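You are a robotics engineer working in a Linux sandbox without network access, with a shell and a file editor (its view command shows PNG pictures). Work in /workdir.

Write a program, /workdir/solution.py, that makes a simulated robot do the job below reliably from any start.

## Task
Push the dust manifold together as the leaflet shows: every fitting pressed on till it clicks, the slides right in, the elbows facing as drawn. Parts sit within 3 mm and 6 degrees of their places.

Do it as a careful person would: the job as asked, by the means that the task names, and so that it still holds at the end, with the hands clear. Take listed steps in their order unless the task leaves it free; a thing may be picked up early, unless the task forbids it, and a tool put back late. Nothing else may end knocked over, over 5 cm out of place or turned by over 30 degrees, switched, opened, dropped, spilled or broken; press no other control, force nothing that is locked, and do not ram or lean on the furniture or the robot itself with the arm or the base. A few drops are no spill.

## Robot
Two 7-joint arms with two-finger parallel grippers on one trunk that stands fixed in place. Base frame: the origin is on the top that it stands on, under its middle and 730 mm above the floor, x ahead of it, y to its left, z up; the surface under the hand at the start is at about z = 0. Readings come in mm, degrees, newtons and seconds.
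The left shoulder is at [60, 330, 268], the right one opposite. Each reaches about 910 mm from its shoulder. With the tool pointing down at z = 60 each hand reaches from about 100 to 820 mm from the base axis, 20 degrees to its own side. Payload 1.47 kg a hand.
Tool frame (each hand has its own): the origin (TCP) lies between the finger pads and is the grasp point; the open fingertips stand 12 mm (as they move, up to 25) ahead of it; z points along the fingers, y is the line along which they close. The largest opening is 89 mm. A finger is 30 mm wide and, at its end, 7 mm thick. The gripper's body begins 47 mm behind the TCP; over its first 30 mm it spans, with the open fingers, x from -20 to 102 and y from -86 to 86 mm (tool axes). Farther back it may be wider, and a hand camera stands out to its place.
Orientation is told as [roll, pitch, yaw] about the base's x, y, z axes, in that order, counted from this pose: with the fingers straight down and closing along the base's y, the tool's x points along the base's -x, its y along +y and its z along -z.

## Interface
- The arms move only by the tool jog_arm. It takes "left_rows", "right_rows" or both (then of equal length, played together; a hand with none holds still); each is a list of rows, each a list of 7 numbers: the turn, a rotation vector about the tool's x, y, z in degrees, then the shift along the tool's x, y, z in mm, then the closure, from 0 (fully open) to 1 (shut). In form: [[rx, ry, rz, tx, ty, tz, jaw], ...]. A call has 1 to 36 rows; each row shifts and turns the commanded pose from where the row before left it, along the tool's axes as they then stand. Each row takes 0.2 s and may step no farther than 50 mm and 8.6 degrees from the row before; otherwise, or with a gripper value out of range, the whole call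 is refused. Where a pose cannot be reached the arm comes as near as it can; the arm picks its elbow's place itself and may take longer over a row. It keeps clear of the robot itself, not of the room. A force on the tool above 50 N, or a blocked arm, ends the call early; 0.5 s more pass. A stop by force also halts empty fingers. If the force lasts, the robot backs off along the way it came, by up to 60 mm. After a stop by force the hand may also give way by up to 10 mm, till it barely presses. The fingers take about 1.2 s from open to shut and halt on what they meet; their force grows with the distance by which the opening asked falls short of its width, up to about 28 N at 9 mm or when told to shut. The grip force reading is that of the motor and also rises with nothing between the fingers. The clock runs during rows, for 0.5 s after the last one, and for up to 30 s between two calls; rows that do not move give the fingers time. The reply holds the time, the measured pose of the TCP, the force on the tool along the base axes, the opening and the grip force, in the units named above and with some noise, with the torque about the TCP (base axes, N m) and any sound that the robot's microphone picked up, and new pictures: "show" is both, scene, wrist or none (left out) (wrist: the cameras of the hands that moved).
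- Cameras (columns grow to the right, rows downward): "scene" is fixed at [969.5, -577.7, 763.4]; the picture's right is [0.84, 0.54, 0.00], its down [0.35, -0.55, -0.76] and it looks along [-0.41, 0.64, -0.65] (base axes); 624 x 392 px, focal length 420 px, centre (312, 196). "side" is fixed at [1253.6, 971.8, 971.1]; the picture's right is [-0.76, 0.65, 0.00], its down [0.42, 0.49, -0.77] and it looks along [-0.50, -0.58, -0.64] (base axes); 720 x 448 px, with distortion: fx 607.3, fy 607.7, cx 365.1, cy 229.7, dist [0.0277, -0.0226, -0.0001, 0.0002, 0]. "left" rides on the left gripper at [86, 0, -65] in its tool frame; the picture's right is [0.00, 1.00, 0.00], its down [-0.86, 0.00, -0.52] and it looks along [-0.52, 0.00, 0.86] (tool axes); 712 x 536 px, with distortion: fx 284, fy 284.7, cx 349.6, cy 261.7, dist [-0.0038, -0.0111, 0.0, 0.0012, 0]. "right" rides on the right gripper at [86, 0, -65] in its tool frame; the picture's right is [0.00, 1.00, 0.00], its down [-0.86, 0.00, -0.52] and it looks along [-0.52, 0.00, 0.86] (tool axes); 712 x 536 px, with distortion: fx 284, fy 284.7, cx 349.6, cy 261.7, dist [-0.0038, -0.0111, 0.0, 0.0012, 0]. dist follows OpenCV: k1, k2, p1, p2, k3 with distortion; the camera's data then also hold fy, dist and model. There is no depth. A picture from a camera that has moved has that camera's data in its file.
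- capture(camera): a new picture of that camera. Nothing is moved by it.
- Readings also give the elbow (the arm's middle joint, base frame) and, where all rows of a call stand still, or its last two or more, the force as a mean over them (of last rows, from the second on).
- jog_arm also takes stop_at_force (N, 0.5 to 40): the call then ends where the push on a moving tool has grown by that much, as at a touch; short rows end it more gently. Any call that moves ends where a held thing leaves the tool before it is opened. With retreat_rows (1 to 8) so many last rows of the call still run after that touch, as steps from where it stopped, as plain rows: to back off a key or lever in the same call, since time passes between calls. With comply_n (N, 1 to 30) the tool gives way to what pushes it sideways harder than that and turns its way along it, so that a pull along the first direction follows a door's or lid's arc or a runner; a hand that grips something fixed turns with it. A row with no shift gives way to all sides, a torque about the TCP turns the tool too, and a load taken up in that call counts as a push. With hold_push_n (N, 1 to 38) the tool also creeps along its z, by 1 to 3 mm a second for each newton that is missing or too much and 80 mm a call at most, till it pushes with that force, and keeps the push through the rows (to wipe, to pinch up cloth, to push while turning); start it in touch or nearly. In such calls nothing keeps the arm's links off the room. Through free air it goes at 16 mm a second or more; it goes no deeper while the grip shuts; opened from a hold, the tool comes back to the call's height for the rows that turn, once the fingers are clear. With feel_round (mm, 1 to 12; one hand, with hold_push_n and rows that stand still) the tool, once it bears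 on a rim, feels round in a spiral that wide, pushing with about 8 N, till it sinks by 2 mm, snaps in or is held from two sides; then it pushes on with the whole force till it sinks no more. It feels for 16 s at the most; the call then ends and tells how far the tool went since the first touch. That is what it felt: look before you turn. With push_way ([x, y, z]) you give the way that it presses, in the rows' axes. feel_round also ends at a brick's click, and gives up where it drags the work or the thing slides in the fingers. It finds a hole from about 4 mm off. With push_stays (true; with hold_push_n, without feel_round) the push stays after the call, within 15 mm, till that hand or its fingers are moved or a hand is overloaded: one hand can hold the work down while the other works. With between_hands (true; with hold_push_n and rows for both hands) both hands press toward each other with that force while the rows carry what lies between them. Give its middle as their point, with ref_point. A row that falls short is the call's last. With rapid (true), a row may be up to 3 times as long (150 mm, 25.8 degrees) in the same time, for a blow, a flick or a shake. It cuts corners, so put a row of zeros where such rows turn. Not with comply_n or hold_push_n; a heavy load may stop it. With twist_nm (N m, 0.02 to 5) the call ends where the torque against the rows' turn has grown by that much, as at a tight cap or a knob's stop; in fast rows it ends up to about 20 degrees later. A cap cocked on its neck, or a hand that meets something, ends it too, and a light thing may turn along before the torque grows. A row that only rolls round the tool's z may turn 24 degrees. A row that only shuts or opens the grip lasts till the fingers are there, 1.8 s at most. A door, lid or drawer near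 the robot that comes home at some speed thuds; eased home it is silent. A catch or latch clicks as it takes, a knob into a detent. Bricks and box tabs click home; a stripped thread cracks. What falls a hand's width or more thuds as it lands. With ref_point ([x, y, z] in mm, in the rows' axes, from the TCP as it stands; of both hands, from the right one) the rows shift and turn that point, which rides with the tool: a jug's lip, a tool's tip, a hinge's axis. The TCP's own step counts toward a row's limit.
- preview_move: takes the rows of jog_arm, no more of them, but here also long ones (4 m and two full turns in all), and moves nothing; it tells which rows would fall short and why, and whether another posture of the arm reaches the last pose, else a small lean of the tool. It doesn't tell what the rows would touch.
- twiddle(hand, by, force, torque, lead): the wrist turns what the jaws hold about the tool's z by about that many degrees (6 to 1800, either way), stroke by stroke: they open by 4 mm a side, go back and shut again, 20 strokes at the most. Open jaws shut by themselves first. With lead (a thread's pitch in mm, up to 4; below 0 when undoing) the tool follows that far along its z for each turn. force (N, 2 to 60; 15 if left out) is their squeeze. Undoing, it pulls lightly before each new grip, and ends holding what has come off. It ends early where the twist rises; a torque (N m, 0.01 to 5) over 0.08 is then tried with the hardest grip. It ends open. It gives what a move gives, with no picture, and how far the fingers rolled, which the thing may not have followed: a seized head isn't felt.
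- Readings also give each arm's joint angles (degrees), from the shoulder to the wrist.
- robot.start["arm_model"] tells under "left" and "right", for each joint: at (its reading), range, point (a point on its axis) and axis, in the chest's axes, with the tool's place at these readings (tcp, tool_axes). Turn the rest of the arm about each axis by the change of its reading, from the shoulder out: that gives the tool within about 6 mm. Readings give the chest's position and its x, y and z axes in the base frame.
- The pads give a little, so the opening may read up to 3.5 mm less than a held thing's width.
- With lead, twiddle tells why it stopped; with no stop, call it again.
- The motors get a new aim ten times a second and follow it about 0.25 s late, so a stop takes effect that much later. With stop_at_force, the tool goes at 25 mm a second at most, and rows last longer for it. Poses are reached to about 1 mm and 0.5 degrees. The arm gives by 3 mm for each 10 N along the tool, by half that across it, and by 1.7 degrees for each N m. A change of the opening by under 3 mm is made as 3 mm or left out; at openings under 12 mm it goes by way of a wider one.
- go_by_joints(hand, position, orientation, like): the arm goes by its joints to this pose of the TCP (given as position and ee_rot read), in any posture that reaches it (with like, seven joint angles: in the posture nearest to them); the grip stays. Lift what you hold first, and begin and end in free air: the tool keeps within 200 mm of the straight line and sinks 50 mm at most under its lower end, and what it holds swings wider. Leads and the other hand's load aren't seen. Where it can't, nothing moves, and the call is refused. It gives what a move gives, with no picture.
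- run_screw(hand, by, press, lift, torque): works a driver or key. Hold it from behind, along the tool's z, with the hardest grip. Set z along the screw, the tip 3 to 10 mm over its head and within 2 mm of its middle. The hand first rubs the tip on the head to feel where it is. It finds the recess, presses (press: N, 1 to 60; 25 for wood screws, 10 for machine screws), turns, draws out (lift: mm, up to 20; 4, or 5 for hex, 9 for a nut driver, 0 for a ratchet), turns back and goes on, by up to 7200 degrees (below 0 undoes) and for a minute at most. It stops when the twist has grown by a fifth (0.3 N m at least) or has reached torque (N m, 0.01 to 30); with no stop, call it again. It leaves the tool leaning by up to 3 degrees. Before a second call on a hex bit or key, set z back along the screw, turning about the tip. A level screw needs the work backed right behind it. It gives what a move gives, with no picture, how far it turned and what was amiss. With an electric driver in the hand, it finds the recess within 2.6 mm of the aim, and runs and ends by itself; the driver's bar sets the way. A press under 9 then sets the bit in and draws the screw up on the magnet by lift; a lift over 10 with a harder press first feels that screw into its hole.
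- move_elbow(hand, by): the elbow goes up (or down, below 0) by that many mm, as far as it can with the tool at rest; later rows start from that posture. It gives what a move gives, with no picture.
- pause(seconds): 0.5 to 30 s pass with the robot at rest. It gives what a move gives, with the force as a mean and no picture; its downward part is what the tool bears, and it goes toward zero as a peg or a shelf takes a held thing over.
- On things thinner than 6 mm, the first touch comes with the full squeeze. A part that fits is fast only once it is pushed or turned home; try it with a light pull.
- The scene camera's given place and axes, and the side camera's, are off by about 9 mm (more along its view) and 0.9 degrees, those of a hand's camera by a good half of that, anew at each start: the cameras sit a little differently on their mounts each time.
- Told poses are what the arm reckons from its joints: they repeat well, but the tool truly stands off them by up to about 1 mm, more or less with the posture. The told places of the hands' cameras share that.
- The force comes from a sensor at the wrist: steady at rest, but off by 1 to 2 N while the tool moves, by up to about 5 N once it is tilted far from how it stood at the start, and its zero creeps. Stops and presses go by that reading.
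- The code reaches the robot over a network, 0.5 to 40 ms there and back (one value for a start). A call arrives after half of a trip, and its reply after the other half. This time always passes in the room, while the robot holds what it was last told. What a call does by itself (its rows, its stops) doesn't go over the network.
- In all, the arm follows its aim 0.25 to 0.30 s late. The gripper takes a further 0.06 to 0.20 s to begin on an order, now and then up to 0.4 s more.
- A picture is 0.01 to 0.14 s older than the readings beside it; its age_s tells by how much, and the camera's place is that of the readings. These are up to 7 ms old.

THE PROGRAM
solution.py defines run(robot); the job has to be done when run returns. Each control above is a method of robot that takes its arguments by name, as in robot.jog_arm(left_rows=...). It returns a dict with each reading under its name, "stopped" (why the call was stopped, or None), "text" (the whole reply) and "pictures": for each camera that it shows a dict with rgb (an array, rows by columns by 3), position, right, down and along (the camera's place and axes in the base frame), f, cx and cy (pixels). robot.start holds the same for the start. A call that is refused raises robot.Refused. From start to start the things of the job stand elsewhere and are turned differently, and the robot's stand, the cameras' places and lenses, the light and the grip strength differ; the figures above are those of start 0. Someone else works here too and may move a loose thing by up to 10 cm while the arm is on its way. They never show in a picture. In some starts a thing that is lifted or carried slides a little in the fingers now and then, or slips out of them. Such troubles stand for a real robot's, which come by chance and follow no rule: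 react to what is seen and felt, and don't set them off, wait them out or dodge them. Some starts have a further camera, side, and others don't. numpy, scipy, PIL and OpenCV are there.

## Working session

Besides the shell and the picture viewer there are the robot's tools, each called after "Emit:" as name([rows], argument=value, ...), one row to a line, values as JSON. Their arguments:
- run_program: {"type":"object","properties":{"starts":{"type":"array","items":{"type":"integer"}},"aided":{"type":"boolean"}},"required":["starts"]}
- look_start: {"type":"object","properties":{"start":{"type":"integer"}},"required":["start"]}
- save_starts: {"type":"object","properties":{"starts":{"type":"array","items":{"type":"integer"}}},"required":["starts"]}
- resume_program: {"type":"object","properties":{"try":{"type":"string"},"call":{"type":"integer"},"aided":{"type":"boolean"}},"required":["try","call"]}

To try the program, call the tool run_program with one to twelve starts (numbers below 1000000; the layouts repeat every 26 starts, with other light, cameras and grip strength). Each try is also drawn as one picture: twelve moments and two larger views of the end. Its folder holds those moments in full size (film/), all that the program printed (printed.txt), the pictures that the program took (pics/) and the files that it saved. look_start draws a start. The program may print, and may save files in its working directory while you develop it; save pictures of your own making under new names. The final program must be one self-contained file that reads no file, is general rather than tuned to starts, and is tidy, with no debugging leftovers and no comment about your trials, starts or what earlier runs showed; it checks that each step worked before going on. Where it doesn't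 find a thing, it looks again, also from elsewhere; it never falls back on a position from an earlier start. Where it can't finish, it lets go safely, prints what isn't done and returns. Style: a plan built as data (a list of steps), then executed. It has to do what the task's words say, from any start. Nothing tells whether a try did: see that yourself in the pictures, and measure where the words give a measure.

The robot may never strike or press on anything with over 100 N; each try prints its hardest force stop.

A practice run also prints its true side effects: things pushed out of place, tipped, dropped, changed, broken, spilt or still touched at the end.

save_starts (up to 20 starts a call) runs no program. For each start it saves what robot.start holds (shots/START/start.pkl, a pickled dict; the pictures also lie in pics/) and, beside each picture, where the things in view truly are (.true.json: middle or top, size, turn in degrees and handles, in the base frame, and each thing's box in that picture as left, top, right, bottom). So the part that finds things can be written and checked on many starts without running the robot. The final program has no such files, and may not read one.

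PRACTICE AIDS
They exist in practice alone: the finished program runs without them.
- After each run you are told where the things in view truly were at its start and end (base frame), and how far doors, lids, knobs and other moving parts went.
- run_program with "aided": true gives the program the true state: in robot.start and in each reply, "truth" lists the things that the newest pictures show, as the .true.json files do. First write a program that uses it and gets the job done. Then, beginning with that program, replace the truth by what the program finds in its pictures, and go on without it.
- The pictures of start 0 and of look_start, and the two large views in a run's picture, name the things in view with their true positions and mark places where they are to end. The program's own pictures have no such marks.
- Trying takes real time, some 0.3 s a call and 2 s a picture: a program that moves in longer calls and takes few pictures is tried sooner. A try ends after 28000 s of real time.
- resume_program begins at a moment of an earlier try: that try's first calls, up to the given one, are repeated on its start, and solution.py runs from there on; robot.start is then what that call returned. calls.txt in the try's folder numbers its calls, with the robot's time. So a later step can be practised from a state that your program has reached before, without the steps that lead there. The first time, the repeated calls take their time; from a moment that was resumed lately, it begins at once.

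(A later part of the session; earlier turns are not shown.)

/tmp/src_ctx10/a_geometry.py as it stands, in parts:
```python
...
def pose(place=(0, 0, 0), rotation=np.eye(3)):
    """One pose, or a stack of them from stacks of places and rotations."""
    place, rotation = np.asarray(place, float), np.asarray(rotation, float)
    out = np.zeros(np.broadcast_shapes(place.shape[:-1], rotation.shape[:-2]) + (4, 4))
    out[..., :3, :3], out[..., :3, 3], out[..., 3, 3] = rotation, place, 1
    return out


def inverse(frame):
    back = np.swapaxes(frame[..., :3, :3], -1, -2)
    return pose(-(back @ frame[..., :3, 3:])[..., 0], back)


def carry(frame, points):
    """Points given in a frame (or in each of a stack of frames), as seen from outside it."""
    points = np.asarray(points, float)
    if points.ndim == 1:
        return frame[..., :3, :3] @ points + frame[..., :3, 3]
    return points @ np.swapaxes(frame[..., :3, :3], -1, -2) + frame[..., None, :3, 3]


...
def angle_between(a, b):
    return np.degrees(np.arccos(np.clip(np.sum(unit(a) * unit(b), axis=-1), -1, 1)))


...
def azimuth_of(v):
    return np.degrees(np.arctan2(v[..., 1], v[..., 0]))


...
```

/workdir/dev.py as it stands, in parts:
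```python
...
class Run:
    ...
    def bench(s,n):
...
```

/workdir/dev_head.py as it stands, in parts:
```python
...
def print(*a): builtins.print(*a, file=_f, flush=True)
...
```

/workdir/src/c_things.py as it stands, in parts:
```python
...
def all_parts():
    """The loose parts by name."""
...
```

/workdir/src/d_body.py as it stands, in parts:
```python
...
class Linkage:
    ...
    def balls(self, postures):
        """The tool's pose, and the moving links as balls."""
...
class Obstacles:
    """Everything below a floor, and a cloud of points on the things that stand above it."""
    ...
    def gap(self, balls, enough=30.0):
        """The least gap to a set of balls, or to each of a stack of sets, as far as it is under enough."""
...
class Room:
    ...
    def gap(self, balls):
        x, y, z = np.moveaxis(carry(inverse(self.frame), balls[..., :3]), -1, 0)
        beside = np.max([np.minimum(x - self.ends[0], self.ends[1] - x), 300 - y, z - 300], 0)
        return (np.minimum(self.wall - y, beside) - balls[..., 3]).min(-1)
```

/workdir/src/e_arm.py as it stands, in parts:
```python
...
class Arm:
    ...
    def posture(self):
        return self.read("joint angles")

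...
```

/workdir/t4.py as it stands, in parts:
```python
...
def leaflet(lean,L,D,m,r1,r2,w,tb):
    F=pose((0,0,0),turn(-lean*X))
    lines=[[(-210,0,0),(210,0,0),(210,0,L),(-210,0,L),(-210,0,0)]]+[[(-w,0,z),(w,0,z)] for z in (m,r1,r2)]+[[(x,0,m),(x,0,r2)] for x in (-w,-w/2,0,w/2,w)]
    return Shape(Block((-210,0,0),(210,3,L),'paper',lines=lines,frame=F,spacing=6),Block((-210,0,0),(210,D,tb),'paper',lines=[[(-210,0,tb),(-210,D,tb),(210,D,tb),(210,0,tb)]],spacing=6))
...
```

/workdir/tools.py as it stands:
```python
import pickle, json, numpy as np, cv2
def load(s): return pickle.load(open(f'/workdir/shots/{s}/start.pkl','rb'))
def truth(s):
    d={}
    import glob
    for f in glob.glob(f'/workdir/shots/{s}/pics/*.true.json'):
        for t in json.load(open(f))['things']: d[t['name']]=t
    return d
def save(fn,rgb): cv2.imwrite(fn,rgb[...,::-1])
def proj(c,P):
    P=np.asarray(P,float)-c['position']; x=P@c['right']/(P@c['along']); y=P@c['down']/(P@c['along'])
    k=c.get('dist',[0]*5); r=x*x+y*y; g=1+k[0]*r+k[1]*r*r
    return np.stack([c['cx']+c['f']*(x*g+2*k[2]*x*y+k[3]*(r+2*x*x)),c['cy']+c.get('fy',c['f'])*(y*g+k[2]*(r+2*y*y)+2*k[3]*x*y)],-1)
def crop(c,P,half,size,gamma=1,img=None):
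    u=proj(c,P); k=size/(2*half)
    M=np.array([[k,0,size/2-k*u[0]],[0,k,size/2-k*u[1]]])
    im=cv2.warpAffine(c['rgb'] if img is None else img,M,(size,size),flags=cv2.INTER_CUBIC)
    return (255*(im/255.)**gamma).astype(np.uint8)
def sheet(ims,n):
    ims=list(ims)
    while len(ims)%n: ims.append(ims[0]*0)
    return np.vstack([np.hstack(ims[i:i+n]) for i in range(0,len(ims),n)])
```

Emit:
run_program(starts=[222,176,177,178])

```text
start 222: the program ran to its end; ended at 1557 s after 1049 calls; force stops 0; side effects: none; picture: runs/038_start222/film.png
truly, at the start (base frame, mm): dust manifold chamber middle [410.0, -20.0, 39.0], turned 90.0 degrees; red gate slide middle [592.0, -208.0, 20.0], turned 58.0 degrees; yellow gate slide middle [553.0, -406.0, 20.0], turned -105.0 degrees; blue gate slide middle [531.0, -319.0, 20.0], turned -89.0 degrees; red blast gate middle [458.0, -328.0, 31.0], turned 91.0 degrees; large riser pipe middle [557.0, 317.0, 30.0], turned 87.0 degrees; large pipe elbow middle [399.0, 286.0, 29.0], turned -110.0 degrees; yellow blast gate middle [369.0, -215.0, 31.0], turned 90.0 degrees; medium riser pipe middle [339.0, 274.0, 27.0], turned 73.0 degrees; medium pipe elbow middle [460.0, 150.0, 18.0], turned -94.0 degrees; blue blast gate middle [448.0, -482.0, 26.0], turned 37.0 degrees; small riser pipe middle [456.0, 423.0, 20.0], turned 41.0 degrees; small pipe elbow middle [558.0, 380.0, 23.0], turned 45.0 degrees; green blanking cap middle [310.0, -287.0, 19.0], turned -102.0 degrees; vacuum hose adaptor middle [303.0, -355.0, 27.0], turned 118.0 degrees; manifold leaflet middle [166.0, -8.0, 133.0], turned 91.0 degrees
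truly, at the end (base frame, mm): dust manifold chamber middle [409.0, -20.0, 39.0], turned 90.0 degrees; red gate slide middle [463.0, -121.0, 93.0], turned 89.0 degrees; yellow gate slide middle [464.0, -16.0, 93.0], turned 90.0 degrees; blue gate slide middle [466.0, 85.0, 93.0], turned 90.0 degrees; red blast gate middle [450.0, -121.0, 85.0], turned 90.0 degrees; large riser pipe middle [450.0, -121.0, 134.0], turned -106.0 degrees; large pipe elbow middle [450.0, -127.0, 195.0], turned 89.0 degrees; yellow blast gate middle [451.0, -16.0, 85.0], turned 89.0 degrees; medium riser pipe middle [451.0, -16.0, 127.0], turned -154.0 degrees; medium pipe elbow middle [457.0, -16.0, 176.0], turned 89.0 degrees; blue blast gate middle [452.0, 84.0, 85.0], turned 90.0 degrees; small riser pipe middle [452.0, 84.0, 119.0], turned 90.0 degrees; small pipe elbow middle [452.0, 90.0, 157.0], turned 90.0 degrees; green blanking cap middle [357.0, -70.0, 73.0], turned -28.0 degrees; vacuum hose adaptor middle [357.0, 40.0, 96.0], turned 53.0 degrees

start 176: the program ran to its end; ended at 1435 s after 965 calls; force stops 0; side effects: none; picture: runs/038_start176/film.png
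truly, at the start (base frame, mm): dust manifold chamber middle [540.0, 270.0, 39.0], turned 92.0 degrees; red gate slide middle [647.0, 41.0, 20.0], turned 87.0 degrees; yellow gate slide middle [669.0, -115.0, 20.0], turned 52.0 degrees; blue gate slide middle [666.0, -22.0, 20.0], turned -114.0 degrees; red blast gate middle [538.0, -38.0, 31.0], turned 87.0 degrees; large riser pipe middle [720.0, 517.0, 27.0], turned -38.0 degrees; large pipe elbow middle [538.0, 725.0, 20.0], turned -32.0 degrees; yellow blast gate middle [505.0, 54.0, 31.0], turned -107.0 degrees; medium riser pipe middle [400.0, 500.0, 25.0], turned 104.0 degrees; medium pipe elbow middle [598.0, 522.0, 37.0], turned 91.0 degrees; blue blast gate middle [588.0, -151.0, 31.0], turned 155.0 degrees; small riser pipe middle [640.0, 576.0, 24.0], turned 15.0 degrees; small pipe elbow middle [624.0, 649.0, 23.0], turned 87.0 degrees; green blanking cap middle [386.0, -152.0, 16.0], turned -121.0 degrees; vacuum hose adaptor middle [429.0, -32.0, 31.0], turned 16.0 degrees; blast gate board middle [543.0, -38.0, 5.0], turned 87.0 degrees
truly, at the end (base frame, mm): dust manifold chamber middle [540.0, 270.0, 39.0], turned 92.0 degrees; red gate slide middle [598.0, 171.0, 93.0], turned 92.0 degrees; yellow gate slide middle [595.0, 276.0, 93.0], turned 92.0 degrees; blue gate slide middle [592.0, 376.0, 93.0], turned 92.0 degrees; red blast gate middle [584.0, 171.0, 85.0], turned 92.0 degrees; large riser pipe middle [584.0, 171.0, 134.0], turned 124.0 degrees; large pipe elbow middle [585.0, 165.0, 195.0], turned 92.0 degrees; yellow blast gate middle [581.0, 276.0, 85.0], turned 91.0 degrees; medium riser pipe middle [581.0, 276.0, 127.0], turned -121.0 degrees; medium pipe elbow middle [587.0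, 276.0, 176.0], turned 92.0 degrees; blue blast gate middle [579.0, 376.0, 85.0], turned 92.0 degrees; small riser pipe middle [579.0, 376.0, 119.0], turned 90.0 degrees; small pipe elbow middle [578.0, 382.0, 157.0], turned 92.0 degrees; green blanking cap middle [489.0, 218.0, 73.0], turned -14.0 degrees; vacuum hose adaptor middle [486.0, 328.0, 96.0], turned 46.0 degrees

start 177: the program ran to its end; ended at 1523 s after 1057 calls; force stops 0; side effects: none; picture: runs/038_start177/film.png
truly, at the start (base frame, mm): dust manifold chamber middle [503.0, 277.0, 39.0], turned 92.0 degrees; red gate slide middle [659.0, 79.0, 20.0], turned 33.0 degrees; yellow gate slide middle [564.0, -170.0, 17.0], turned 160.0 degrees; blue gate slide middle [650.0, -7.0, 20.0], turned 74.0 degrees; red blast gate middle [545.0, -25.0, 31.0], turned 90.0 degrees; large riser pipe middle [567.0, 528.0, 31.0], turned 10.0 degrees; large pipe elbow middle [475.0, 692.0, 29.0], turned -117.0 degrees; yellow blast gate middle [545.0, 60.0, 31.0], turned 90.0 degrees; medium riser pipe middle [390.0, 545.0, 23.0], turned 109.0 degrees; medium pipe elbow middle [638.0, 554.0, 26.0], turned -68.0 degrees; blue blast gate middle [367.0, -180.0, 21.0], turned 131.0 degrees; small riser pipe middle [584.0, 829.0, 15.0], turned 64.0 degrees; small pipe elbow middle [690.0, 701.0, 23.0], turned -120.0 degrees; green blanking cap middle [445.0, 35.0, 19.0], turned 90.0 degrees; vacuum hose adaptor middle [456.0, -41.0, 31.0], turned 163.0 degrees; manifold leaflet middle [252.0, 243.0, 133.0], turned 95.0 degrees
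truly, at the end (base frame, mm): dust manifold chamber middle [502.0, 278.0, 39.0], turned 92.0 degrees; red gate slide middle [561.0, 179.0, 93.0], turned 92.0 degrees; yellow gate slide middle [557.0, 284.0, 93.0], turned 92.0 degrees; blue gate slide middle [554.0, 384.0, 93.0], turned 92.0 degrees; red blast gate middle [548.0, 179.0, 85.0], turned 92.0 degrees; large riser pipe middle [548.0, 179.0, 134.0], turned 157.0 degrees; large pipe elbow middle [548.0, 173.0, 195.0], turned 91.0 degrees; yellow blast gate middle [544.0, 284.0, 85.0], turned 92.0 degrees; medium riser pipe middle [544.0, 284.0, 127.0], turned -103.0 degrees; medium pipe elbow middle [550.0, 284.0, 176.0], turned 92.0 degrees; blue blast gate middle [541.0, 384.0, 85.0], turned 92.0 degrees; small riser pipe middle [541.0, 384.0, 119.0], turned -13.0 degrees; small pipe elbow middle [540.0, 390.0, 157.0], turned 92.0 degrees; green blanking cap middle [452.0, 226.0, 73.0], turned 80.0 degrees; vacuum hose adaptor middle [448.0, 336.0, 96.0], turned 62.0 degrees

start 178: the program ran to its end; ended at 1382 s after 948 calls; force stops 0; side effects: none; picture: runs/038_start178/film.png
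truly, at the start (base frame, mm): dust manifold chamber middle [427.0, -20.0, 39.0], turned 96.0 degrees; red gate slide middle [605.0, -295.0, 20.0], turned -122.0 degrees; yellow gate slide middle [612.0, -393.0, 17.0], turned -1.0 degrees; blue gate slide middle [539.0, -378.0, 20.0], turned 88.0 degrees; red blast gate middle [443.0, -344.0, 31.0], turned -75.0 degrees; large riser pipe middle [345.0, 221.0, 31.0], turned 107.0 degrees; large pipe elbow middle [450.0, 339.0, 41.0], turned 90.0 degrees; yellow blast gate middle [316.0, -312.0, 31.0], turned 172.0 degrees; medium riser pipe middle [466.0, 420.0, 23.0], turned 23.0 degrees; medium pipe elbow middle [523.0, 202.0, 27.0], turned 79.0 degrees; blue blast gate middle [418.0, -449.0, 31.0], turned 13.0 degrees; small riser pipe middle [532.0, 327.0, 24.0], turned 11.0 degrees; small pipe elbow middle [545.0, 426.0, 14.0], turned 67.0 degrees; green blanking cap middle [503.0, -446.0, 19.0], turned 70.0 degrees; vacuum hose adaptor middle [345.0, -450.0, 31.0], turned 177.0 degrees; pipe fitting board middle [450.0, 285.0, 11.0], turned 90.0 degrees
truly, at the end (base frame, mm): dust manifold chamber middle [426.0, -21.0, 39.0], turned 96.0 degrees; red gate slide middle [491.0, -114.0, 93.0], turned 96.0 degrees; yellow gate slide middle [480.0, -10.0, 93.0], turned 96.0 degrees; blue gate slide middle [471.0, 89.0, 93.0], turned 96.0 degrees; red blast gate middle [478.0, -116.0, 85.0], turned 96.0 degrees; large riser pipe middle [478.0, -116.0, 134.0], turned 16.0 degrees; large pipe elbow middle [478.0, -122.0, 195.0], turned 95.0 degrees; yellow blast gate middle [467.0, -11.0, 85.0], turned 96.0 degrees; medium riser pipe middle [467.0, -11.0, 127.0], turned -98.0 degrees; medium pipe elbow middle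 [473.0, -11.0, 176.0], turned 93.0 degrees; blue blast gate middle [457.0, 88.0, 85.0], turned 96.0 degrees; small riser pipe middle [457.0, 88.0, 119.0], turned 66.0 degrees; small pipe elbow middle [456.0, 94.0, 157.0], turned 97.0 degrees; green blanking cap middle [379.0, -76.0, 73.0], turned 100.0 degrees; vacuum hose adaptor middle [368.0, 34.0, 96.0], turned -22.0 degrees
```

```bash
cd /workdir && ./ov.sh 038 300; cat > endchk.py <<'E'
# endchk.py : paste-free check is not possible; helper for manual use
E
rm endchk.py; cat runs/038_start222/printed.txt | tail -5; ls runs/038_start222
```

```text
== 038_start176
  219 blue gate | 1.1 l41/15 l41/15 ; 244 HALT sighting the blue gate is not where it was ; 2.2 l41/16 l41/15
  896 large riser | 2.9 l40/4 l40/42 r40/69 r40/30
  999 small elbow | 1010 unconfirmed ; 1021 unconfirmed ; 1031 unconfirmed ; 1047 unconfirmed ; tour ; 8.2 l32/1 l32/47 r28/28 r28/52 ; press_home
  1359 The manifold is complete. | 
  1360 real 1696 cpu 246 calls 965 pics 180 | 
== 038_start177
  143 cap | 2.1 r42/2 r42/0 ; 170 HALT pick_up the cap could not be gripped ; 1.9 l42/13 l42/15
  235 blue gate | 4.3 r41/28 r41/77 l41/72 l41/15
  763 small riser | 12.1 l32/16 l32/33 r25/58 r25/45
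  1018 small elbow | 8.5 l28/13 l28/62 r32/49 r32/45
  1135 medium elbow | 5.7 l39/17 l39/72 r50/71 r50/30 ; 1263 insp 4.5/4.4 ; press_home
  1298 large elbow | 3.6 l47/5 l47/53 r43/66 r43/15 ; 1399 insp 2.0/0.5 ; press_home ; 1425 insp 2.1/0.3 ; press_home ; 1452 insp 2.2/0.3 ; 1465 insp 2.4/0.5 ; press_home
  1497 The manifold is complete. | 
  1498 real 1907 cpu 239 calls 1056 pics 176 | 
== 038_start178
  65 adaptor | 3.7 r52/25 r52/49 l36/58 l36/15
  470 blue slide | 1.8 r14/0 r14/1 ; 495 HALT pick_up the blue slide could not be gripped ; 2.1 r14/14 r14/14 ; 523 LEAN ; 524 LEAN
  992 small elbow | 5.4 l32/1 l32/58 r28/43 r28/15 ; press_home
  1119 medium elbow | 4.1 l39/8 l39/64 r35/45 r35/15 ; press_home
  1252 large elbow | 2.8 l43/21 l43/21 ; press_home
  1367 The manifold is complete. | 
  1368 real 1675 cpu 211 calls 945 pics 165 | 
== 038_start222
  64 adaptor | 3.5 l52/20 l52/46 r36/37 r36/15
  798 small riser | 4.5 l25/20 l25/90 ; press_home
  1054 small elbow | 3.8 l32/2 l32/36 r28/71 r28/0 ; press_home
  1184 medium elbow | 9.7 r39/49 r39/84 l35/81 l35/0 ; press_home
  1344 large elbow | 4.3 l47/23 l47/67 r43/68 r43/0 ; press_home
  1488 The manifold is complete. | 
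  1489 real 1866 cpu 253 calls 1048 pics 182 | 
calls.txt
film
film.png
log.txt
pics
printed.txt
solution.py
states.pkl
```

```bash
cd /workdir && sed -n '155,171p' runs/038_start177/log.txt | cut -c1-140; echo ...; sed -n '1245,1297p' runs/038_start177/log.txt | cut -c1-130; echo ...;  sed -n '1375,1496p' runs/038_start177/log.txt | grep -v 'go_\|PIC\|> manif' | cut -c1-130
```

```text
     . #109 190s go_ l [483.4, 28.8, 562.2] F [-0.2, -0.3, 0.3] w 45.9  dq 5 
     . #110 192s go_ l [346.6, 128.0, 788.8] F [0.1, -0.1, 0.2] w 45.9  dq 7 
     . #111 194s jog r [326.4, -102.1, 788.0] F [-2.8, 1.6, -0.1] w 53.9   
     . #112 196s go_ r [499.6, 56.9, 456.5] F [-0.7, 1.0, 0.9] w 53.9  dq 6 
     . #113 197s go_ r [440.9, 35.1, 106.2] F [0.2, 0.2, 0.2] w 53.9  dq 1 
     > sighting 
       . #114 PIC 33 right
       < sighting 0.35 0.67 [ 1.4 -1.7  0.1] [-0.5  0.5  0. ] 
     . #115 199s jog r [445.8, 33.0, 87.0] F [0.2, 0.3, 0.4] w 53.9 stop=6  
     . #116 201s jog r [444.9, 34.0, 66.5] F [-0.3, 0.3, 0.3] w 53.9 stop=6  
     . #117 203s jog r [444.7, 33.8, 52.2] F [-0.3, 0.3, 0.5] w 53.9 stop=6  
     . #118 204s jog r [445.8, 33.3, 41.2] F [0.1, 0.3, 0.3] w 53.9 stop=6  
     . #119 206s jog r [445.6, 33.2, 41.1] F [-0.2, 0.2, 0.3] w 0.0   
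     . #120 207s jog r [445.6, 33.2, 41.1] F [-0.1, 0.2, 0.4] w 53.3   
     . #121 210s jog r [443.8, 33.4, 105.8] F [-0.1, 0.2, 0.3] w 53.3 stop=8  
     !! HALT pick_up the cap could not be gripped 0.35 0.67
   > let_go
...
       . #887 1252s jog r [551.0, 274.4, 188.4] F [-1.5, 1.1, 30.7] w 45.9   
       . #888 1253s jog r [551.0, 274.3, 188.4] F [4.3, 6.7, -0.1] w 45.9   
       > check_grasp 
         . #889 PIC 146 right
         . #890 PIC 147 left
         > manifold_in 
           < manifold_in 0.37 0.20 0.27 0.21 seat [0.1 0.  0.1] tilt 0.0 
         < check_grasp 0.20 0.27 0.21 0.34 0.34 0.43 0.40 0.41 [-0.2  0.1  1.4] [ 0.  -2.2 -0.2]  
       < press_on   cpu 7
     . #891 1258s jog r [551.0, 274.3, 188.2] F [-1.5, 1.3, 0.2] w 60.8   
     . #892 1258s jog r [551.1, 274.3, 188.4] F [-1.4, 1.3, 0.2] w 60.8 stop=8  
     . #893 1262s jog r [552.8, 244.4, 247.1] F [-1.3, 1.2, 0.0] w 60.8 stop=8  
     . #894 PIC 148 right
     . #895 PIC 149 left
     < seat   cpu 7
   > inspect 
     > manifold_in 
       < manifold_in 0.44 0.27 0.29 seat [ 0.1 -0.   0.3] tilt 0.0 
     < inspect 0.44 0.27 0.29 0.52 0.57 4.5 mm 4.4 deg [-2.  -0.5  4. ]  
   > press_home
     . #896 1265s go_ r [349.8, -134.1, 789.9] F [-2.7, 1.9, -1.0] w 60.8  dq 2 
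     . #897 1267s jog l [537.9, 361.1, 318.7] F [-0.7, -0.5, 0.8] w 0.0   
     . #898 1268s go_ l [541.0, 282.5, 287.0] F [-0.4, -0.3, 0.6] w 0.0  dq 1 
     . #899 PIC 150 left
     > manifold_in 
       < manifold_in 0.28 0.25 0.36 0.29 0.27 seat [-0.9  1.6  0.3] tilt 0.0 
     . #900 1273s jog l [540.0, 284.6, 261.6] F [-0.6, -0.5, 0.7] w 0.0 stop=5  
     . #901 1275s jog l [540.0, 284.6, 242.1] F [-0.7, -0.5, 0.7] w 0.0 stop=5  
     . #902 1276s jog l [540.7, 284.0, 230.4] F [-0.9, -0.3, 0.9] w 0.0 stop=5  
     . #903 1279s jog l [541.2, 284.0, 226.1] F [-0.8, -0.8, 1.2] w 0.0 stop=4  STOP stopped in row 8 (left hand): the force on th
     . #904 1280s jog l [540.8, 283.6, 225.9] F [-0.9, -0.6, 4.2] w 0.0   
     . #905 1280s jog l [540.0, 283.8, 221.3] F [-0.8, -0.5, 1.0] w 0.0   
     . #906 1282s jog l [540.3, 283.3, 221.1] F [-1.6, -0.4, 3.9] w 0.0   
     . #907 1282s jog l [540.7, 283.6, 221.0] F [-2.3, -0.9, 6.9] w 0.0   
     . #908 1283s jog l [540.9, 283.1, 219.7] F [-2.2, -0.5, 8.3] w 0.0   
     . #909 1284s jog l [540.7, 283.1, 219.2] F [-1.8, -0.4, 11.6] w 0.0   
     . #910 1285s jog l [540.7, 283.3, 219.1] F [-2.9, -0.6, 15.4] w 0.0   
     . #911 1286s jog l [540.5, 283.1, 218.9] F [-2.7, 0.0, 18.2] w 0.0   
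     . #912 1287s jog l [540.5, 283.2, 218.9] F [-2.8, -0.5, 21.1] w 0.0   
     . #913 1288s jog l [540.5, 283.1, 218.7] F [-4.0, 0.2, 25.6] w 0.0   
     . #914 1289s jog l [540.4, 283.2, 218.7] F [-4.7, -0.5, 28.4] w 0.0   
     . #915 1290s jog l [537.3, 283.0, 216.4] F [-9.9, 0.2, 30.1] w 0.0    heard: snap
     . #916 1291s jog l [536.3, 283.0, 217.2] F [-0.9, -0.5, 0.9] w 0.0   
     . #917 1294s jog l [540.5, 283.3, 288.4] F [-0.7, -0.4, 0.7] w 0.0 stop=8  
   . #918 1296s go_ l [576.0, 323.5, 297.7] F [-0.7, -0.6, 0.9] w 0.0  dq 1 
   . #919 PIC 151 left
   . #920 1302s go_ l [538.7, 279.0, 307.5] F [-0.6, -0.4, 0.9] w 0.0  dq 3 
   . #921 PIC 152 left
   > inspect 
     > manifold_in 
       < manifold_in 0.33 0.30 0.40 0.39 seat [-0.1 -0.5 -0.1] tilt 0.0 
     < inspect 0.33 0.30 0.40 0.39 0.60 0.60 0.6 mm 0.4 deg [0.1 0.2 0.5]  
   < fit   cpu 23
...
       . #973 1397s jog r [549.4, 143.6, 242.5] F [-1.0, 0.9, -0.4] w 41.9 stop=4  
       . #974 1398s jog r [549.1, 144.3, 239.9] F [-0.8, 1.0, -0.4] w 41.9 stop=4  
       . #975 1399s jog r [549.5, 143.4, 237.8] F [-0.9, 0.7, -0.5] w 41.9 stop=4  
       . #976 1403s jog r [548.7, 143.9, 223.0] F [-0.8, 0.8, -0.6] w 41.9 stop=4  
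       . #977 1403s jog r [548.8, 144.0, 222.5] F [-0.8, 0.8, 0.7] w 41.9   
       . #978 1404s jog r [548.7, 144.0, 222.3] F [-1.0, 0.6, 1.7] w 41.9   
       . #979 1405s jog r [548.9, 144.1, 222.1] F [-1.2, 0.3, 3.1] w 41.9   
       . #980 1406s jog r [549.1, 144.1, 222.0] F [-1.6, -0.1, 4.2] w 41.9   
       . #981 1406s jog r [548.9, 143.9, 221.9] F [-0.9, 0.6, 4.8] w 41.9   
       . #982 1407s jog r [548.9, 143.9, 222.0] F [-0.6, -0.5, 2.4] w 41.9   
       > check_grasp 
           < manifold_in 0.47 0.32 0.27 seat [ 0.2 -0.   0.1] tilt 0.1 
         < check_grasp 0.47 0.32 0.27 0.59 0.56 0.60 [-0.5  0.1 -0.5] [ 0.3 -0.1  0. ]  
     . #985 1409s jog r [548.8, 144.9, 221.5] F [-0.9, 0.9, -0.2] w 53.9   
     . #986 1410s jog r [548.8, 144.9, 221.5] F [-0.9, 1.0, -0.2] w 53.9 stop=8  
     . #987 1413s jog r [550.4, 128.1, 283.8] F [-1.0, 0.7, -0.3] w 53.9 stop=8  
   > inspect 
       < manifold_in 0.41 0.32 0.31 0.24 seat [0.1 0.  0.1] tilt 0.0 
     < inspect 0.41 0.32 0.31 0.24 0.63 0.63 2.0 mm 0.5 deg [ 0.  -0.4  1.9]  
   > press_home
     . #991 1418s jog l [499.0, 295.0, 276.0] F [-0.4, -0.6, 0.9] w 0.0   
       < manifold_in 0.35 0.32 seat [-0.  -0.1  1. ] tilt 0.0 
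     . #994 1424s jog l [545.6, 182.4, 284.7] F [-0.6, -0.3, 1.0] w 0.0 stop=5  
     . #995 1426s jog l [547.6, 182.2, 265.5] F [-0.8, -0.5, 1.1] w 0.0 stop=5  
     . #996 1428s jog l [545.8, 182.6, 252.0] F [-0.6, -0.3, 0.9] w 0.0 stop=5  
     . #997 1430s jog l [546.3, 183.3, 244.5] F [-0.6, -0.3, 0.8] w 0.0 stop=4  
     . #998 1431s jog l [546.8, 183.6, 243.9] F [-0.9, -0.2, 3.5] w 0.0   
     . #999 1432s jog l [547.4, 183.3, 242.6] F [-1.2, 0.6, 6.1] w 0.0   
     . #1000 1433s jog l [547.6, 183.7, 242.2] F [-1.5, 1.0, 8.6] w 0.0   
     . #1001 1434s jog l [547.6, 183.6, 241.6] F [-1.6, 1.5, 11.8] w 0.0   
     . #1002 1435s jog l [548.1, 184.9, 239.4] F [-1.3, 1.5, 12.8] w 0.0   
     . #1003 1436s jog l [547.9, 185.1, 240.2] F [-0.6, 0.6, 2.7] w 0.0   
     . #1004 1439s jog l [548.2, 180.4, 310.0] F [-0.6, -0.4, 0.8] w 0.0 stop=8  
   > inspect 
       < manifold_in 0.31 0.19 0.40 0.35 seat [ 0.4 -0.3  0.2] tilt 0.0 
     < inspect 0.31 0.19 0.40 0.35 0.54 0.62 2.1 mm 0.3 deg [ 0.4 -0.1  2.1]  
   > press_home
       < manifold_in 0.37 0.36 seat [ 0.  -0.1  0.8] tilt 0.0 
     . #1011 1457s jog l [546.3, 182.1, 284.6] F [-0.6, -0.3, 0.7] w 0.0 stop=5  
     . #1012 1459s jog l [546.5, 182.3, 265.0] F [-0.6, -0.3, 0.9] w 0.0 stop=5  
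     . #1013 1460s jog l [547.3, 183.4, 252.7] F [-0.6, -0.5, 0.9] w 0.0 stop=5  
     . #1014 1462s jog l [546.6, 183.2, 244.5] F [-0.6, -0.5, 0.7] w 0.0 stop=4  
     . #1015 1463s jog l [546.8, 183.3, 243.3] F [-0.6, -0.2, 2.8] w 0.0   
     . #1016 1464s jog l [547.3, 183.6, 242.5] F [-1.4, 0.7, 6.4] w 0.0   
     . #1017 1465s jog l [547.6, 185.1, 240.5] F [-1.2, 1.2, 6.8] w 0.0   
     . #1018 1466s jog l [547.8, 185.0, 240.3] F [-1.9, 1.4, 10.2] w 0.0   
     . #1019 1467s jog l [547.6, 185.2, 240.0] F [-1.1, 1.5, 12.7] w 0.0   
     . #1020 1468s jog l [547.5, 185.3, 239.4] F [-1.1, 1.5, 14.7] w 0.0   
     . #1021 1469s jog l [547.7, 185.6, 240.0] F [-0.8, 0.7, 2.5] w 0.0   
     . #1022 1472s jog l [546.9, 183.0, 310.0] F [-0.5, -0.5, 0.8] w 0.0 stop=8  
   > inspect 
       < manifold_in 0.27 0.21 0.40 0.37 seat [ 0.4 -0.2  0.3] tilt 0.0 
     < inspect 0.27 0.21 0.40 0.37 0.60 0.60 2.2 mm 0.3 deg [0.4 0.2 2.1]  
   > let_go
   > confirm large elbow
     < confirm 0.57 True  
   > inspect 
       < manifold_in 0.27 0.18 0.38 0.36 seat [-0.1 -0.3  0.3] tilt 0.0 
     < inspect 0.27 0.18 0.38 0.36 0.60 0.61 2.4 mm 0.5 deg [0.4 0.1 2.4]  
   > press_home
       < manifold_in 0.36 0.35 seat [ 0.  -0.1  0.7] tilt 0.0 
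     . #1038 1497s jog l [546.7, 182.6, 284.5] F [-0.6, -0.4, 0.9] w 0.0 stop=5  
     . #1039 1499s jog l [546.8, 182.8, 264.9] F [-0.7, -0.5, 0.9] w 0.0 stop=5  
     . #1040 1500s jog l [546.8, 182.4, 252.9] F [-0.6, -0.4, 1.0] w 0.0 stop=5  
     . #1041 1503s jog l [546.4, 182.7, 244.7] F [-0.8, -0.5, 0.8] w 0.0 stop=4  
     . #1042 1504s jog l [546.8, 182.3, 244.1] F [-1.1, -0.2, 3.5] w 0.0   
     . #1043 1505s jog l [547.3, 182.2, 244.0] F [-1.9, -0.6, 6.7] w 0.0   
     . #1044 1506s jog l [547.3, 181.9, 243.9] F [-2.0, 0.0, 10.7] w 0.0   
     . #1045 1507s jog l [547.2, 182.2, 243.8] F [-1.6, -0.4, 13.2] w 0.0   
     . #1046 1508s jog l [548.0, 181.5, 243.1] F [-2.4, -0.8, 16.9] w 0.0   
     . #1047 1508s jog l [546.8, 182.5, 242.7] F [-5.0, 1.2, 20.6] w 0.0    heard: snap
     . #1048 1509s jog l [546.2, 182.7, 242.9] F [-1.2, -0.4, 1.7] w 0.0   
     . #1049 1512s jog l [546.4, 183.1, 308.3] F [-0.6, -0.4, 0.8] w 0.0 stop=8  
   > inspect 
       < manifold_in 0.28 0.20 0.37 0.36 seat [ 0.3 -0.4  0.3] tilt 0.0 
     < inspect 0.28 0.20 0.37 0.36 0.59 0.61 0.8 mm 0.6 deg [0.3 0.  0.7]  
   < fit   cpu 25
 > stand_clear 
```

```bash
cd /workdir && sed -n '484,530p' runs/038_start178/log.txt | cut -c1-250; echo; sed -n '999,1050p' runs/038_start176/log.txt | grep -v 'go_' | cut -c1-130
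```

```text
     . #331 517s go_ r [566.1, -378.4, 109.4] F [0.1, 0.1, -0.4] w 25.2  dq 1 
     > sighting 
       . #332 PIC 69 right
       < sighting 0.60 [-0.6 -0.1 -0.1] [ 0.   0.1 -0. ] 
     . #333 519s jog r [566.7, -378.1, 90.3] F [0.1, 0.4, -0.3] w 25.2 stop=6  
     . #334 521s jog r [567.4, -378.5, 70.1] F [0.1, 0.2, -0.2] w 25.2 stop=6  
     . #335 523s jog r [566.8, -378.9, 54.1] F [-0.1, 0.3, -0.3] w 25.2 stop=6  
     . #336 524s jog r [566.1, -378.6, 45.1] F [0.2, 0.2, -0.1] w 25.2 stop=6  
     . #337 525s jog r [566.2, -378.6, 45.0] F [0.1, 0.3, -0.1] w 0.0   
     . #338 526s jog r [566.2, -378.7, 45.0] F [0.2, 0.4, -0.1] w 24.8   
     . #339 530s jog r [566.6, -378.9, 110.2] F [0.0, 0.2, -0.4] w 24.8 stop=8  
     !! HALT pick_up the blue slide could not be gripped 0.60
   > let_go
   > confirm blue slide
     . #340 533s go_ r [566.6, -335.3, 140.1] F [0.4, -0.1, -1.0] w 24.8  dq 2 
     . #341 PIC 70 right
     . #342 538s go_ r [551.4, -406.4, 145.5] F [0.1, 0.0, -0.5] w 24.8  dq 4 
     . #343 PIC 71 right
     . #344 541s go_ r [558.9, -342.8, 143.7] F [-0.4, 0.6, 0.2] w 24.8  dq 1 
     . #345 PIC 72 right
     < confirm 0.03 0.01 0.44 0.43 0.42 True  
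   > next_move
     < next_move  2.1 r14/14 r14/14 
   > pick_up 
     . #346 544s go_ r [505.6, -415.8, 107.7] F [-0.3, 0.6, 0.0] w 24.8  dq 0 
     > sighting 
       . #347 PIC 73 right
       < sighting 0.54 0.58 [-0.7 -0.2 -0.2] [ 0.2  0.1 -0.3] 
     . #348 546s jog r [501.6, -415.7, 88.2] F [-0.2, 0.6, 0.1] w 24.8 stop=6  
     . #349 548s jog r [496.0, -415.6, 68.4] F [-0.1, 0.7, 0.0] w 24.8 stop=6  
     . #350 550s jog r [493.4, -416.0, 54.5] F [-0.1, 0.6, 0.1] w 24.8 stop=6  
     . #351 551s jog r [490.2, -415.3, 44.3] F [0.0, 0.6, 0.3] w 24.8 stop=6  
     . #352 552s jog r [490.2, -415.3, 44.3] F [0.0, 0.7, 0.3] w 14.0   
     . #353 553s jog r [489.8, -415.4, 47.5] F [0.0, 0.3, -0.3] w 14.0   
     . #354 556s jog r [490.7, -415.5, 113.7] F [-0.2, 0.4, -0.3] w 14.0   
     > check_grasp
       . #355 PIC 74 right
       < check_grasp 0.42 0.42 [ 0.  -0.6 -0.3] [-1.9 -0.1  0. ]  
   > seat 
     . #356 558s go_ r [540.0, 100.1, 163.6] F [-0.1, 0.6, -0.2] w 14.0  dq 3  the right upper arm leant on something, up to 15 N
     . #357 561s jog r [541.3, 98.1, 117.9] F [0.0, 0.8, -0.2] w 14.0 stop=5   the right upper arm leant on something, up to 13 N
     > call_helper 
       . #358 563s go_ l [737.2, 363.6, 338.6] F [0.2, -0.1, -0.3] w 59.2  dq 0 
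       . #359 566s go_ l [568.4, 327.2, 118.4] F [0.4, 0.0, -0.6] w 59.2  dq 1 
       . #360 568s go_ l [529.0, 231.8, 130.8] F [0.2, 0.0, -0.2] w 59.2  dq 1 
       < call_helper  angle 96 
     > slide_in 

 > fit small elbow
   > confirm small elbow
     . #708 PIC 123 left
     . #711 PIC 124 left
     . #713 PIC 125 left
     < confirm 0.19 0.21 0.35 0.16 0.17 0.17 0.07 0.12 False  cpu 17
   > confirm small elbow
     . #716 PIC 126 right
     . #720 PIC 127 right
     . #722 PIC 128 right
     < confirm 0.13 0.18 0.14 0.13 0.17 0.17 0.15 0.32 False  cpu 8
   > confirm small elbow
     . #724 PIC 129 right
     . #728 PIC 130 right
     . #730 PIC 131 right
     < confirm 0.18 0.20 0.09 0.12 0.18 0.08 0.12 0.10 False  cpu 5
   > confirm small elbow
     . #738 PIC 132 left
     . #742 PIC 133 left
     . #744 PIC 134 left
     < confirm 0.15 0.12 0.19 0.05 0.05 0.21 0.20 0.17 False  cpu 14
   > tour
```

```bash
cd /workdir && export OMP_NUM_THREADS=1 OPENBLAS_NUM_THREADS=1 && sed -n 30,80p dev.py; sed -n 75,195p src/d_body.py
```

```text
class FakeRig: pass
def bench_of(d):
    S,V,T,C=loadrun(d); b=Bench(FakeRig()); R=[v for v in V if v.tag=='round']
    b.find_large_things(R[:-1],R[-1])
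    return b,S,[v for v in V if v.camera.name!='scene'],T,C
def tname(p):
    return {'cap':'green blanking cap','adaptor':'vacuum hose adaptor','gate':p.colour+' blast gate','slide':p.colour+' gate slide','riser':p.name+' pipe','elbow':p.name.replace('elbow','pipe elbow')}[p.kind]
class Run:
    def __init__(s,d):
        s.dir=glob.glob(f'/workdir/runs/*{d}')[0]; s.pics={}; s.steps={}; f=open(s.dir+'/states.pkl','rb')
        while True:
            try: e=pickle.load(f)
            except Exception: break
            if e['kind']=='start': s.start=e['start']
            elif e['kind']=='pic': s.pics[e['n']]=e
            else: s.steps.setdefault(e['step'],e)
        s.K=links_of(s.start); s.files=sorted((x for x in glob.glob(s.dir+'/pics/*.png') if not x.split('/')[-1].startswith('000')),key=lambda x:int(x.split('/')[-1].split('_')[0])); s.files=s.files[max(0,len(s.files)-len(s.pics)):]; s.C={n:Camera(n) for n in('left','right','scene')}
    def view(s,n):
        e=s.pics[n]; c=s.C[e['side']]
        if e['side'] in e['cams']: c.mount,c.cast=e['cams'][e['side']]
        rgb=cv2.imread(s.files[n-1])[...,::-1].copy()
        return View(dict(e['pic'],rgb=rgb),c,robot_balls(s.K,e['reading']))
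    def bench(s,n):
        e=s.pics[n] if n in s.pics else s.steps[n]
        class R: start=e['reading']|{'arm_model':s.start['arm_model']}
        b=Bench(Rig(R)); P=e['poses']; b.chamber.pose=P['chamber']; b.leaflet.pose=P['leaflet']; b.pegs=[Thing('pegs',pegs_shape(),P['pegs'])] if 'pegs' in P else []
        b.boards=[Thing('board',board_shape(),x) for x in e['boards']]
        for p in b.parts.values():
            p.pose=P[p.name]
            if p.name in e['fitted']:
                p.sits=e['fitted'][p.name] if isinstance(e['fitted'],dict) else inverse(b.chamber.pose)@b.seat_of(p); b.chamber.shape=b.chamber.shape.joined(p.shape,p.sits)
        b.held=None; b.rig.room=b.room()
        if e['holder']: b.held=replace(b.parts[e['part']],pose=[a for a in b.rig.arms if a.side==e['holder']][0].tool@e['grasp'])
        b.part=b.held or (b.parts[e['part']] if e['part'] else None)
        return b
def mast_balls():
    """The camera mast that stands between the arms."""
    return np.vstack([balls_at([(-10, 0, 20), (0, 0, 65), (-50, 0, 75), (-95, 0, 75)], 54),
                      balls_at(between((-20, 0, 100), (-190, 0, 900), 30), 36)])


class Linkage:
    """One arm's kinematics. Postures are stacks of seven joint angles."""
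    COUNTS, GIRTHS = [5, 1, 2, 7, 2, 3], [55, 66, 60, 52, 50, 50]
    HOUSINGS = [52, 36, 66, 66, 68] + [68, 68, 52, 52, 52, 52]
    # Which of the balls make up the shoulder's hub, the bulk next to it, all beyond these, the upper arm and the wrist.
    HUB, BULK, BEYOND, UPPER, WRIST = slice(1), slice(1, 5), slice(5, None), slice(11, 19), slice(-5, None)

    def __init__(self, model, chest):
        self.rest, self.limits = np.array(model["at"]), np.array(model["range"]).T + np.outer((1, -1), (8, 4, 8, 4, 10, 4, 4))
        self.points, self.axes = carry(chest, model["point"]), unit(model["axis"]) @ chest[:3, :3].T
        self.tool = chest @ pose(model["tcp"], Rotation.from_matrix(np.transpose(model["tool_axes"])).as_matrix())
        self.twists = np.zeros((7, 4, 4))
        self.twists[:, :3, :3] = np.cross(np.eye(3), self.axes[:, None])
        self.twists[:, :3, 3] = np.cross(self.points, self.axes)
        self.limits[1, [3, 5]] = 147, 150
        self.bounds = self.limits.copy()
        self.shoulder = self.points[0]
        self.column = balls_at(between(self.shoulder * [1, 1, 0], self.shoulder, 30), 58)
        low, high = (-140, -45, -80, 15, -170, -60, 0), (140, 100, 80, 145, 170, 150, 0)
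        self.samples = np.random.default_rng(0).uniform(low, high, (40000, 7))
        self.sample_tools = self.forward(self.samples)[0]
        self.finder = cKDTree(self.bearing(self.sample_tools))

    @staticmethod
    def bearing(tools):
        return np.hstack([tools[:, :3, 3] - 247 * tools[:, :3, 2], 200 * tools[:, :3, 2]])

    def forward(self, postures):
        """The tool's pose, and a point and the axis of each joint."""
        angles = np.radians(postures - self.rest)[..., None, None]
        turns = np.eye(4) + np.sin(angles) * self.twists + (1 - np.cos(angles)) * (self.twists @ self.twists)
        for i in range(1, 7):
            turns[..., i, :, :] = turns[..., i - 1, :, :] @ turns[..., i, :, :]
        points = (turns[..., :3, :3] @ self.points[..., None])[..., 0] + turns[..., :3, 3]
        return turns[..., 6, :, :] @ self.tool, points, (turns[..., :3, :3] @ self.axes[..., None])[..., 0]

    def solve(self, targets, postures, rounds=14):
        """The postures near the given ones that put the tool at the targets, and which of them get there."""
        postures = np.clip(postures, *self.bounds)
        for _ in range(rounds):
            tools, points, axes = self.forward(postures)
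            miss = np.hstack([(targets[..., :3, 3] - tools[:, :3, 3]) / 5,
                              rotvec_of(targets[..., :3, :3] @ np.swapaxes(tools[:, :3, :3], 1, 2))])
            rates = np.dstack([np.cross(axes, tools[:, None, :3, 3] - points) * np.radians(1 / 5), axes])
            rates[:, 0] *= (self.bounds[0, 0] < postures[:, :1]) & (postures[:, :1] < self.bounds[1, 0])
            step = (rates @ np.linalg.solve(np.swapaxes(rates, 1, 2) @ rates + 1e-3 * np.eye(6), miss[..., None]))[..., 0]
            postures = np.clip(postures + step / np.maximum(1, abs(step).max(1, keepdims=True) / 25), *self.bounds)
        return postures, np.linalg.norm(miss, axis=1) < .1

    @staticmethod
    def definite(postures):
        """The postures, moved off those where two joints line up, for there the tool's pose leaves the posture open."""
        return np.copysign(np.maximum(abs(postures), (0, 7, 0, 0, 0, 8, 0)), postures)

    def guesses(self, targets, count):
        """For each target, so many sampled postures that come near it; all past the twentieth have the shoulder turned over."""
        nearest = self.finder.query(self.bearing(targets), count)[1]
        roll = np.swapaxes(self.sample_tools[nearest, :3, :3], -1, -2) @ targets[:, None, :3, :3]
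        postures = self.samples[nearest]
        postures[..., 6] = azimuth_of(roll[..., 0]) * np.sign(self.axes[6] @ self.tool[:3, 2])
        postures[:, 20:, :3] = postures[:, 20:, :3] * (1, -1, 1) - np.sign(postures[:, 20:, :3]) * (180, 0, 180)
        return postures

    def strain(self, postures):
        """Grows with a twisted, stretched or nearly singular posture, and near the ends of the joints."""
        slack = np.minimum(postures - self.limits[0], self.limits[1] - postures)
        return (np.maximum(15 - slack, 0).sum(-1) / 8 + abs(postures[..., 2]) / 60 + abs(postures[..., 4]) / 120
                + np.maximum(30 - abs(postures[..., 5]), 0) / 10 + np.maximum(-20 - postures[..., 1], 0) / 10
                + np.maximum(55 - postures[..., 3], 0) / 12 + np.maximum(7 - abs(postures[..., 1]), 0) / 12)

    def balls(self, postures):
        """The tool's pose, and the moving links as balls."""
        tools, points, axes = self.forward(postures)
        shoulder, upper, elbow, wrist, flange = (points[..., i, :] for i in (1, 2, 3, 5, 6))
        forearm = wrist + .75 * np.sum((elbow - wrist) * axes[..., 4, :], -1, keepdims=True) * axes[..., 4, :]
        chain = np.stack([shoulder, upper, elbow, forearm, wrist, flange - 97 * tools[..., :3, 2], flange], -2)
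        links = [balls_at(chain[..., i, :] * (1 - part) + chain[..., i + 1, :] * part, self.GIRTHS[i])
                 for i, count in enumerate(self.COUNTS) for part in np.arange(count) / count]
        onward, inward = unit(upper - shoulder), -np.sign(self.shoulder[1]) * axes[..., 1, :]
        housings = [shoulder + on * onward + aside * inward for on, aside in ((0, 81), (22, 102), (59, 81), (117, 81), (88, 40))]
        housings += [joint + aside * axes[..., i, :] for i, joint in ((3, elbow), (5, wrist), (5, .7 * wrist + .3 * forearm))
                     for aside in (-45, 45)]
        return tools, np.stack([*map(balls_at, housings, self.HOUSINGS), *links], -2)


class Obstacles:
    """Everything below a floor, and a cloud of points on the things that stand above it."""

    def __init__(self, things, floor=0.0):
        points = np.vstack([floor * Z] + [carry(thing.pose, thing.shape.cloud) for thing in things])
        self.floor, self.tree = floor, cKDTree(points[points[:, 2] >= floor], balanced_tree=False, compact_nodes=False)

    def gap(self, balls, enough=30.0):
        """The least gap to a set of balls, or to each of a stack of sets, as far as it is under enough."""
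        radii = balls.reshape(-1, *balls.shape[-2:])[0, :, 3]
        gaps = np.minimum(balls[..., 2] - radii - self.floor, enough)
        for group in (radii <= 5, (radii > 5) & (radii <= 26), radii > 26):
            if group.any():
                apart = self.tree.query(balls[..., group, :3], distance_upper_bound=radii[group].max() + enough)[0]
                gaps[..., group] = np.minimum(gaps[..., group], apart - radii[group])
        return gaps.min(-1)


@dataclass
class Room:
    """What the cameras don't make out but has to be reckoned with: the wall behind the bench, and other work that may
    stand along it beyond the ends of this job. The frame's x runs along the bench and its y toward the wall."""
    frame: np.ndarray = field(default_factory=pose)
    wall: float = np.inf
    ends: tuple = (-np.inf, np.inf)

    def gap(self, balls):
        x, y, z = np.moveaxis(carry(inverse(self.frame), balls[..., :3]), -1, 0)
        beside = np.max([np.minimum(x - self.ends[0], self.ends[1] - x), 300 - y, z - 300], 0)
        return (np.minimum(self.wall - y, beside) - balls[..., 3]).min(-1)
```

```bash
cd /workdir && export OMP_NUM_THREADS=1 OPENBLAS_NUM_THREADS=1 && cat > t72.py <<'E'
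from dev import *
import sys
R=Run(sys.argv[1]); 
for n in map(int,sys.argv[2:]):
    b=R.bench(n)
    for a in b.rig.arms:
        L=a.linkage.balls(a.posture)[1]; O=Obstacles([b.leaflet],floor=-1e3)
        g=np.array([O.gap(x[None],60) for x in L]); print(n,a.side,a.posture.round(),'gaps',{int(i):round(g[i]) for i in np.flatnonzero(g<25)})
        for i in np.flatnonzero(g<12): print('    ball',i,L[i].round(),'in leaflet',carry(inverse(b.leaflet.pose),L[i,:3]).round())
    print('leaflet',b.leaflet.pose[:3,3].round(),azimuth_of(b.leaflet.pose[:3,0]).round(1),angle_between(b.leaflet.pose[:3,2],Z).round())
E
python t72.py 038_start178 75; grep -h -c 'leant on' runs/03[678]*/log.txt | xargs; sed -n 530,560p runs/038_start178/log.txt | cut -c1-160
python - <<'E'
from dev import *
R=Run('038_start176')
for k,e in R.steps.items():
    p=all_parts()['small elbow']; P=e['poses']['small elbow']; print(k,None if P is None else carry(P,p.shape.middle).round())
P=R.pics[max(R.pics)-40]['poses']['small elbow']
for n in range(135,165,4):
    P=R.pics[n]['poses']['small elbow']; print(n,None if P is None else carry(P,p.shape.middle).round())
E
```

```text
75 left [ 16.  28. -34. 124.  83.  92. 128.] gaps {0: 21, 2: 7}
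    ball 2 [ 65. 244. 320.  66.] in leaflet [229. 194. 320.]
75 right [39. 59. -1. 44.  9. 91. 31.] gaps {2: 20, 3: 5, 4: 13}
    ball 3 [  87. -204.  329.   66.] in leaflet [-220.  180.  328.]
leaflet [263.  19.   1.] 91.1 0.0
0 0 0 0 0 0 0 0 0 0 2 0
     > slide_in 
       > check_grasp 
         . #361 PIC 75 right
         . #362 PIC 76 left
         > manifold_in 
           < manifold_in 0.50 0.35 0.27 seat [0.  0.  0.2] tilt 0.0 
         < check_grasp 0.50 0.35 0.27 0.27 0.42 0.44 0.36 0.38 [0.  0.2 0.2] [1.9 0.5 0.1]  
       . #363 570s jog r [541.2, 98.2, 118.4] F [0.1, 0.6, -0.3] w 14.0 stop=5  
       . #364 571s jog r [538.2, 97.8, 118.2] F [-0.2, 0.8, -0.5] w 14.0 stop=3  
       . #365 572s jog r [536.7, 97.6, 118.8] F [-0.1, 0.8, -0.4] w 14.0 stop=3  
       . #366 573s jog r [535.1, 98.0, 119.0] F [0.0, 0.7, -0.3] w 14.0   
       . #367 574s jog r [533.8, 97.7, 118.7] F [-0.1, 0.7, -0.3] w 14.0   
       . #368 574s jog r [532.2, 97.7, 118.3] F [0.0, 0.6, -0.3] w 14.0   
       . #369 575s jog r [530.9, 97.0, 117.8] F [-0.4, 0.8, -1.9] w 14.0   
       . #370 576s jog r [530.6, 96.8, 118.0] F [2.5, 0.5, -2.4] w 14.0   
       . #371 577s jog r [530.5, 96.7, 118.1] F [3.2, 0.2, -2.4] w 14.0   
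       . #372 578s jog r [529.5, 95.8, 117.8] F [3.1, -0.4, -1.0] w 14.0   
       . #373 578s jog r [527.4, 95.8, 117.3] F [0.5, -2.1, -0.1] w 14.0   
       . #374 579s jog r [525.2, 95.4, 117.3] F [-0.2, 0.2, -0.5] w 14.0   
       . #375 580s jog r [524.1, 95.3, 117.3] F [0.3, 0.3, -0.3] w 14.0   
       . #376 581s jog r [522.2, 94.8, 117.5] F [0.3, 0.5, 0.3] w 14.0   
       . #377 582s jog r [521.6, 94.2, 117.2] F [-0.1, 0.7, 0.1] w 14.0   
       . #378 582s jog r [520.1, 94.4, 117.6] F [0.0, 0.7, -0.3] w 14.0   
       . #379 583s jog r [518.3, 94.2, 117.4] F [-0.2, 0.6, -0.2] w 14.0   
       . #380 584s jog r [517.0, 94.0, 117.4] F [0.2, 0.6, -0.3] w 14.0   
       . #381 584s jog r [515.2, 94.1, 117.5] F [0.0, 0.6, 0.1] w 14.0   
       . #382 585s jog r [513.3, 93.5, 117.3] F [0.2, 0.5, 0.0] w 14.0   
       . #383 586s jog r [512.0, 93.6, 117.6] F [0.1, 0.7, -0.2] w 14.0   
       . #384 586s jog r [510.6, 93.8, 117.3] F [-0.2, 0.7, -0.3] w 14.0   
       . #385 587s jog r [509.0, 93.4, 117.4] F [0.2, 0.5, 0.0] w 14.0   
       . #386 588s jog r [507.4, 93.1, 117.5] F [0.2, 0.5, 0.0] w 14.0   
adaptor [424. -33.  29.]
cap [624.  -7.  28.]
blue gate [624.  -7.  28.]
yellow gate [624.  -7.  28.]
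red gate [565. 170.  89.]
blue slide [565. 170.  89.]
yellow slide [565. 170.  89.]
red slide [565. 170.  89.]
small riser [565. 170.  89.]
medium riser [565. 170.  89.]
large riser [565. 170.  89.]
small elbow [565. 170.  89.]
medium elbow [578. 381. 156.]
large elbow [578. 381. 156.]
135 [754. -51.  24.]
139 [754. -51.  24.]
143 [754. -51.  24.]
147 [754. -51.  24.]
151 [624. 649.  23.]
155 None
159 None
163 [578. 383. 158.]
```

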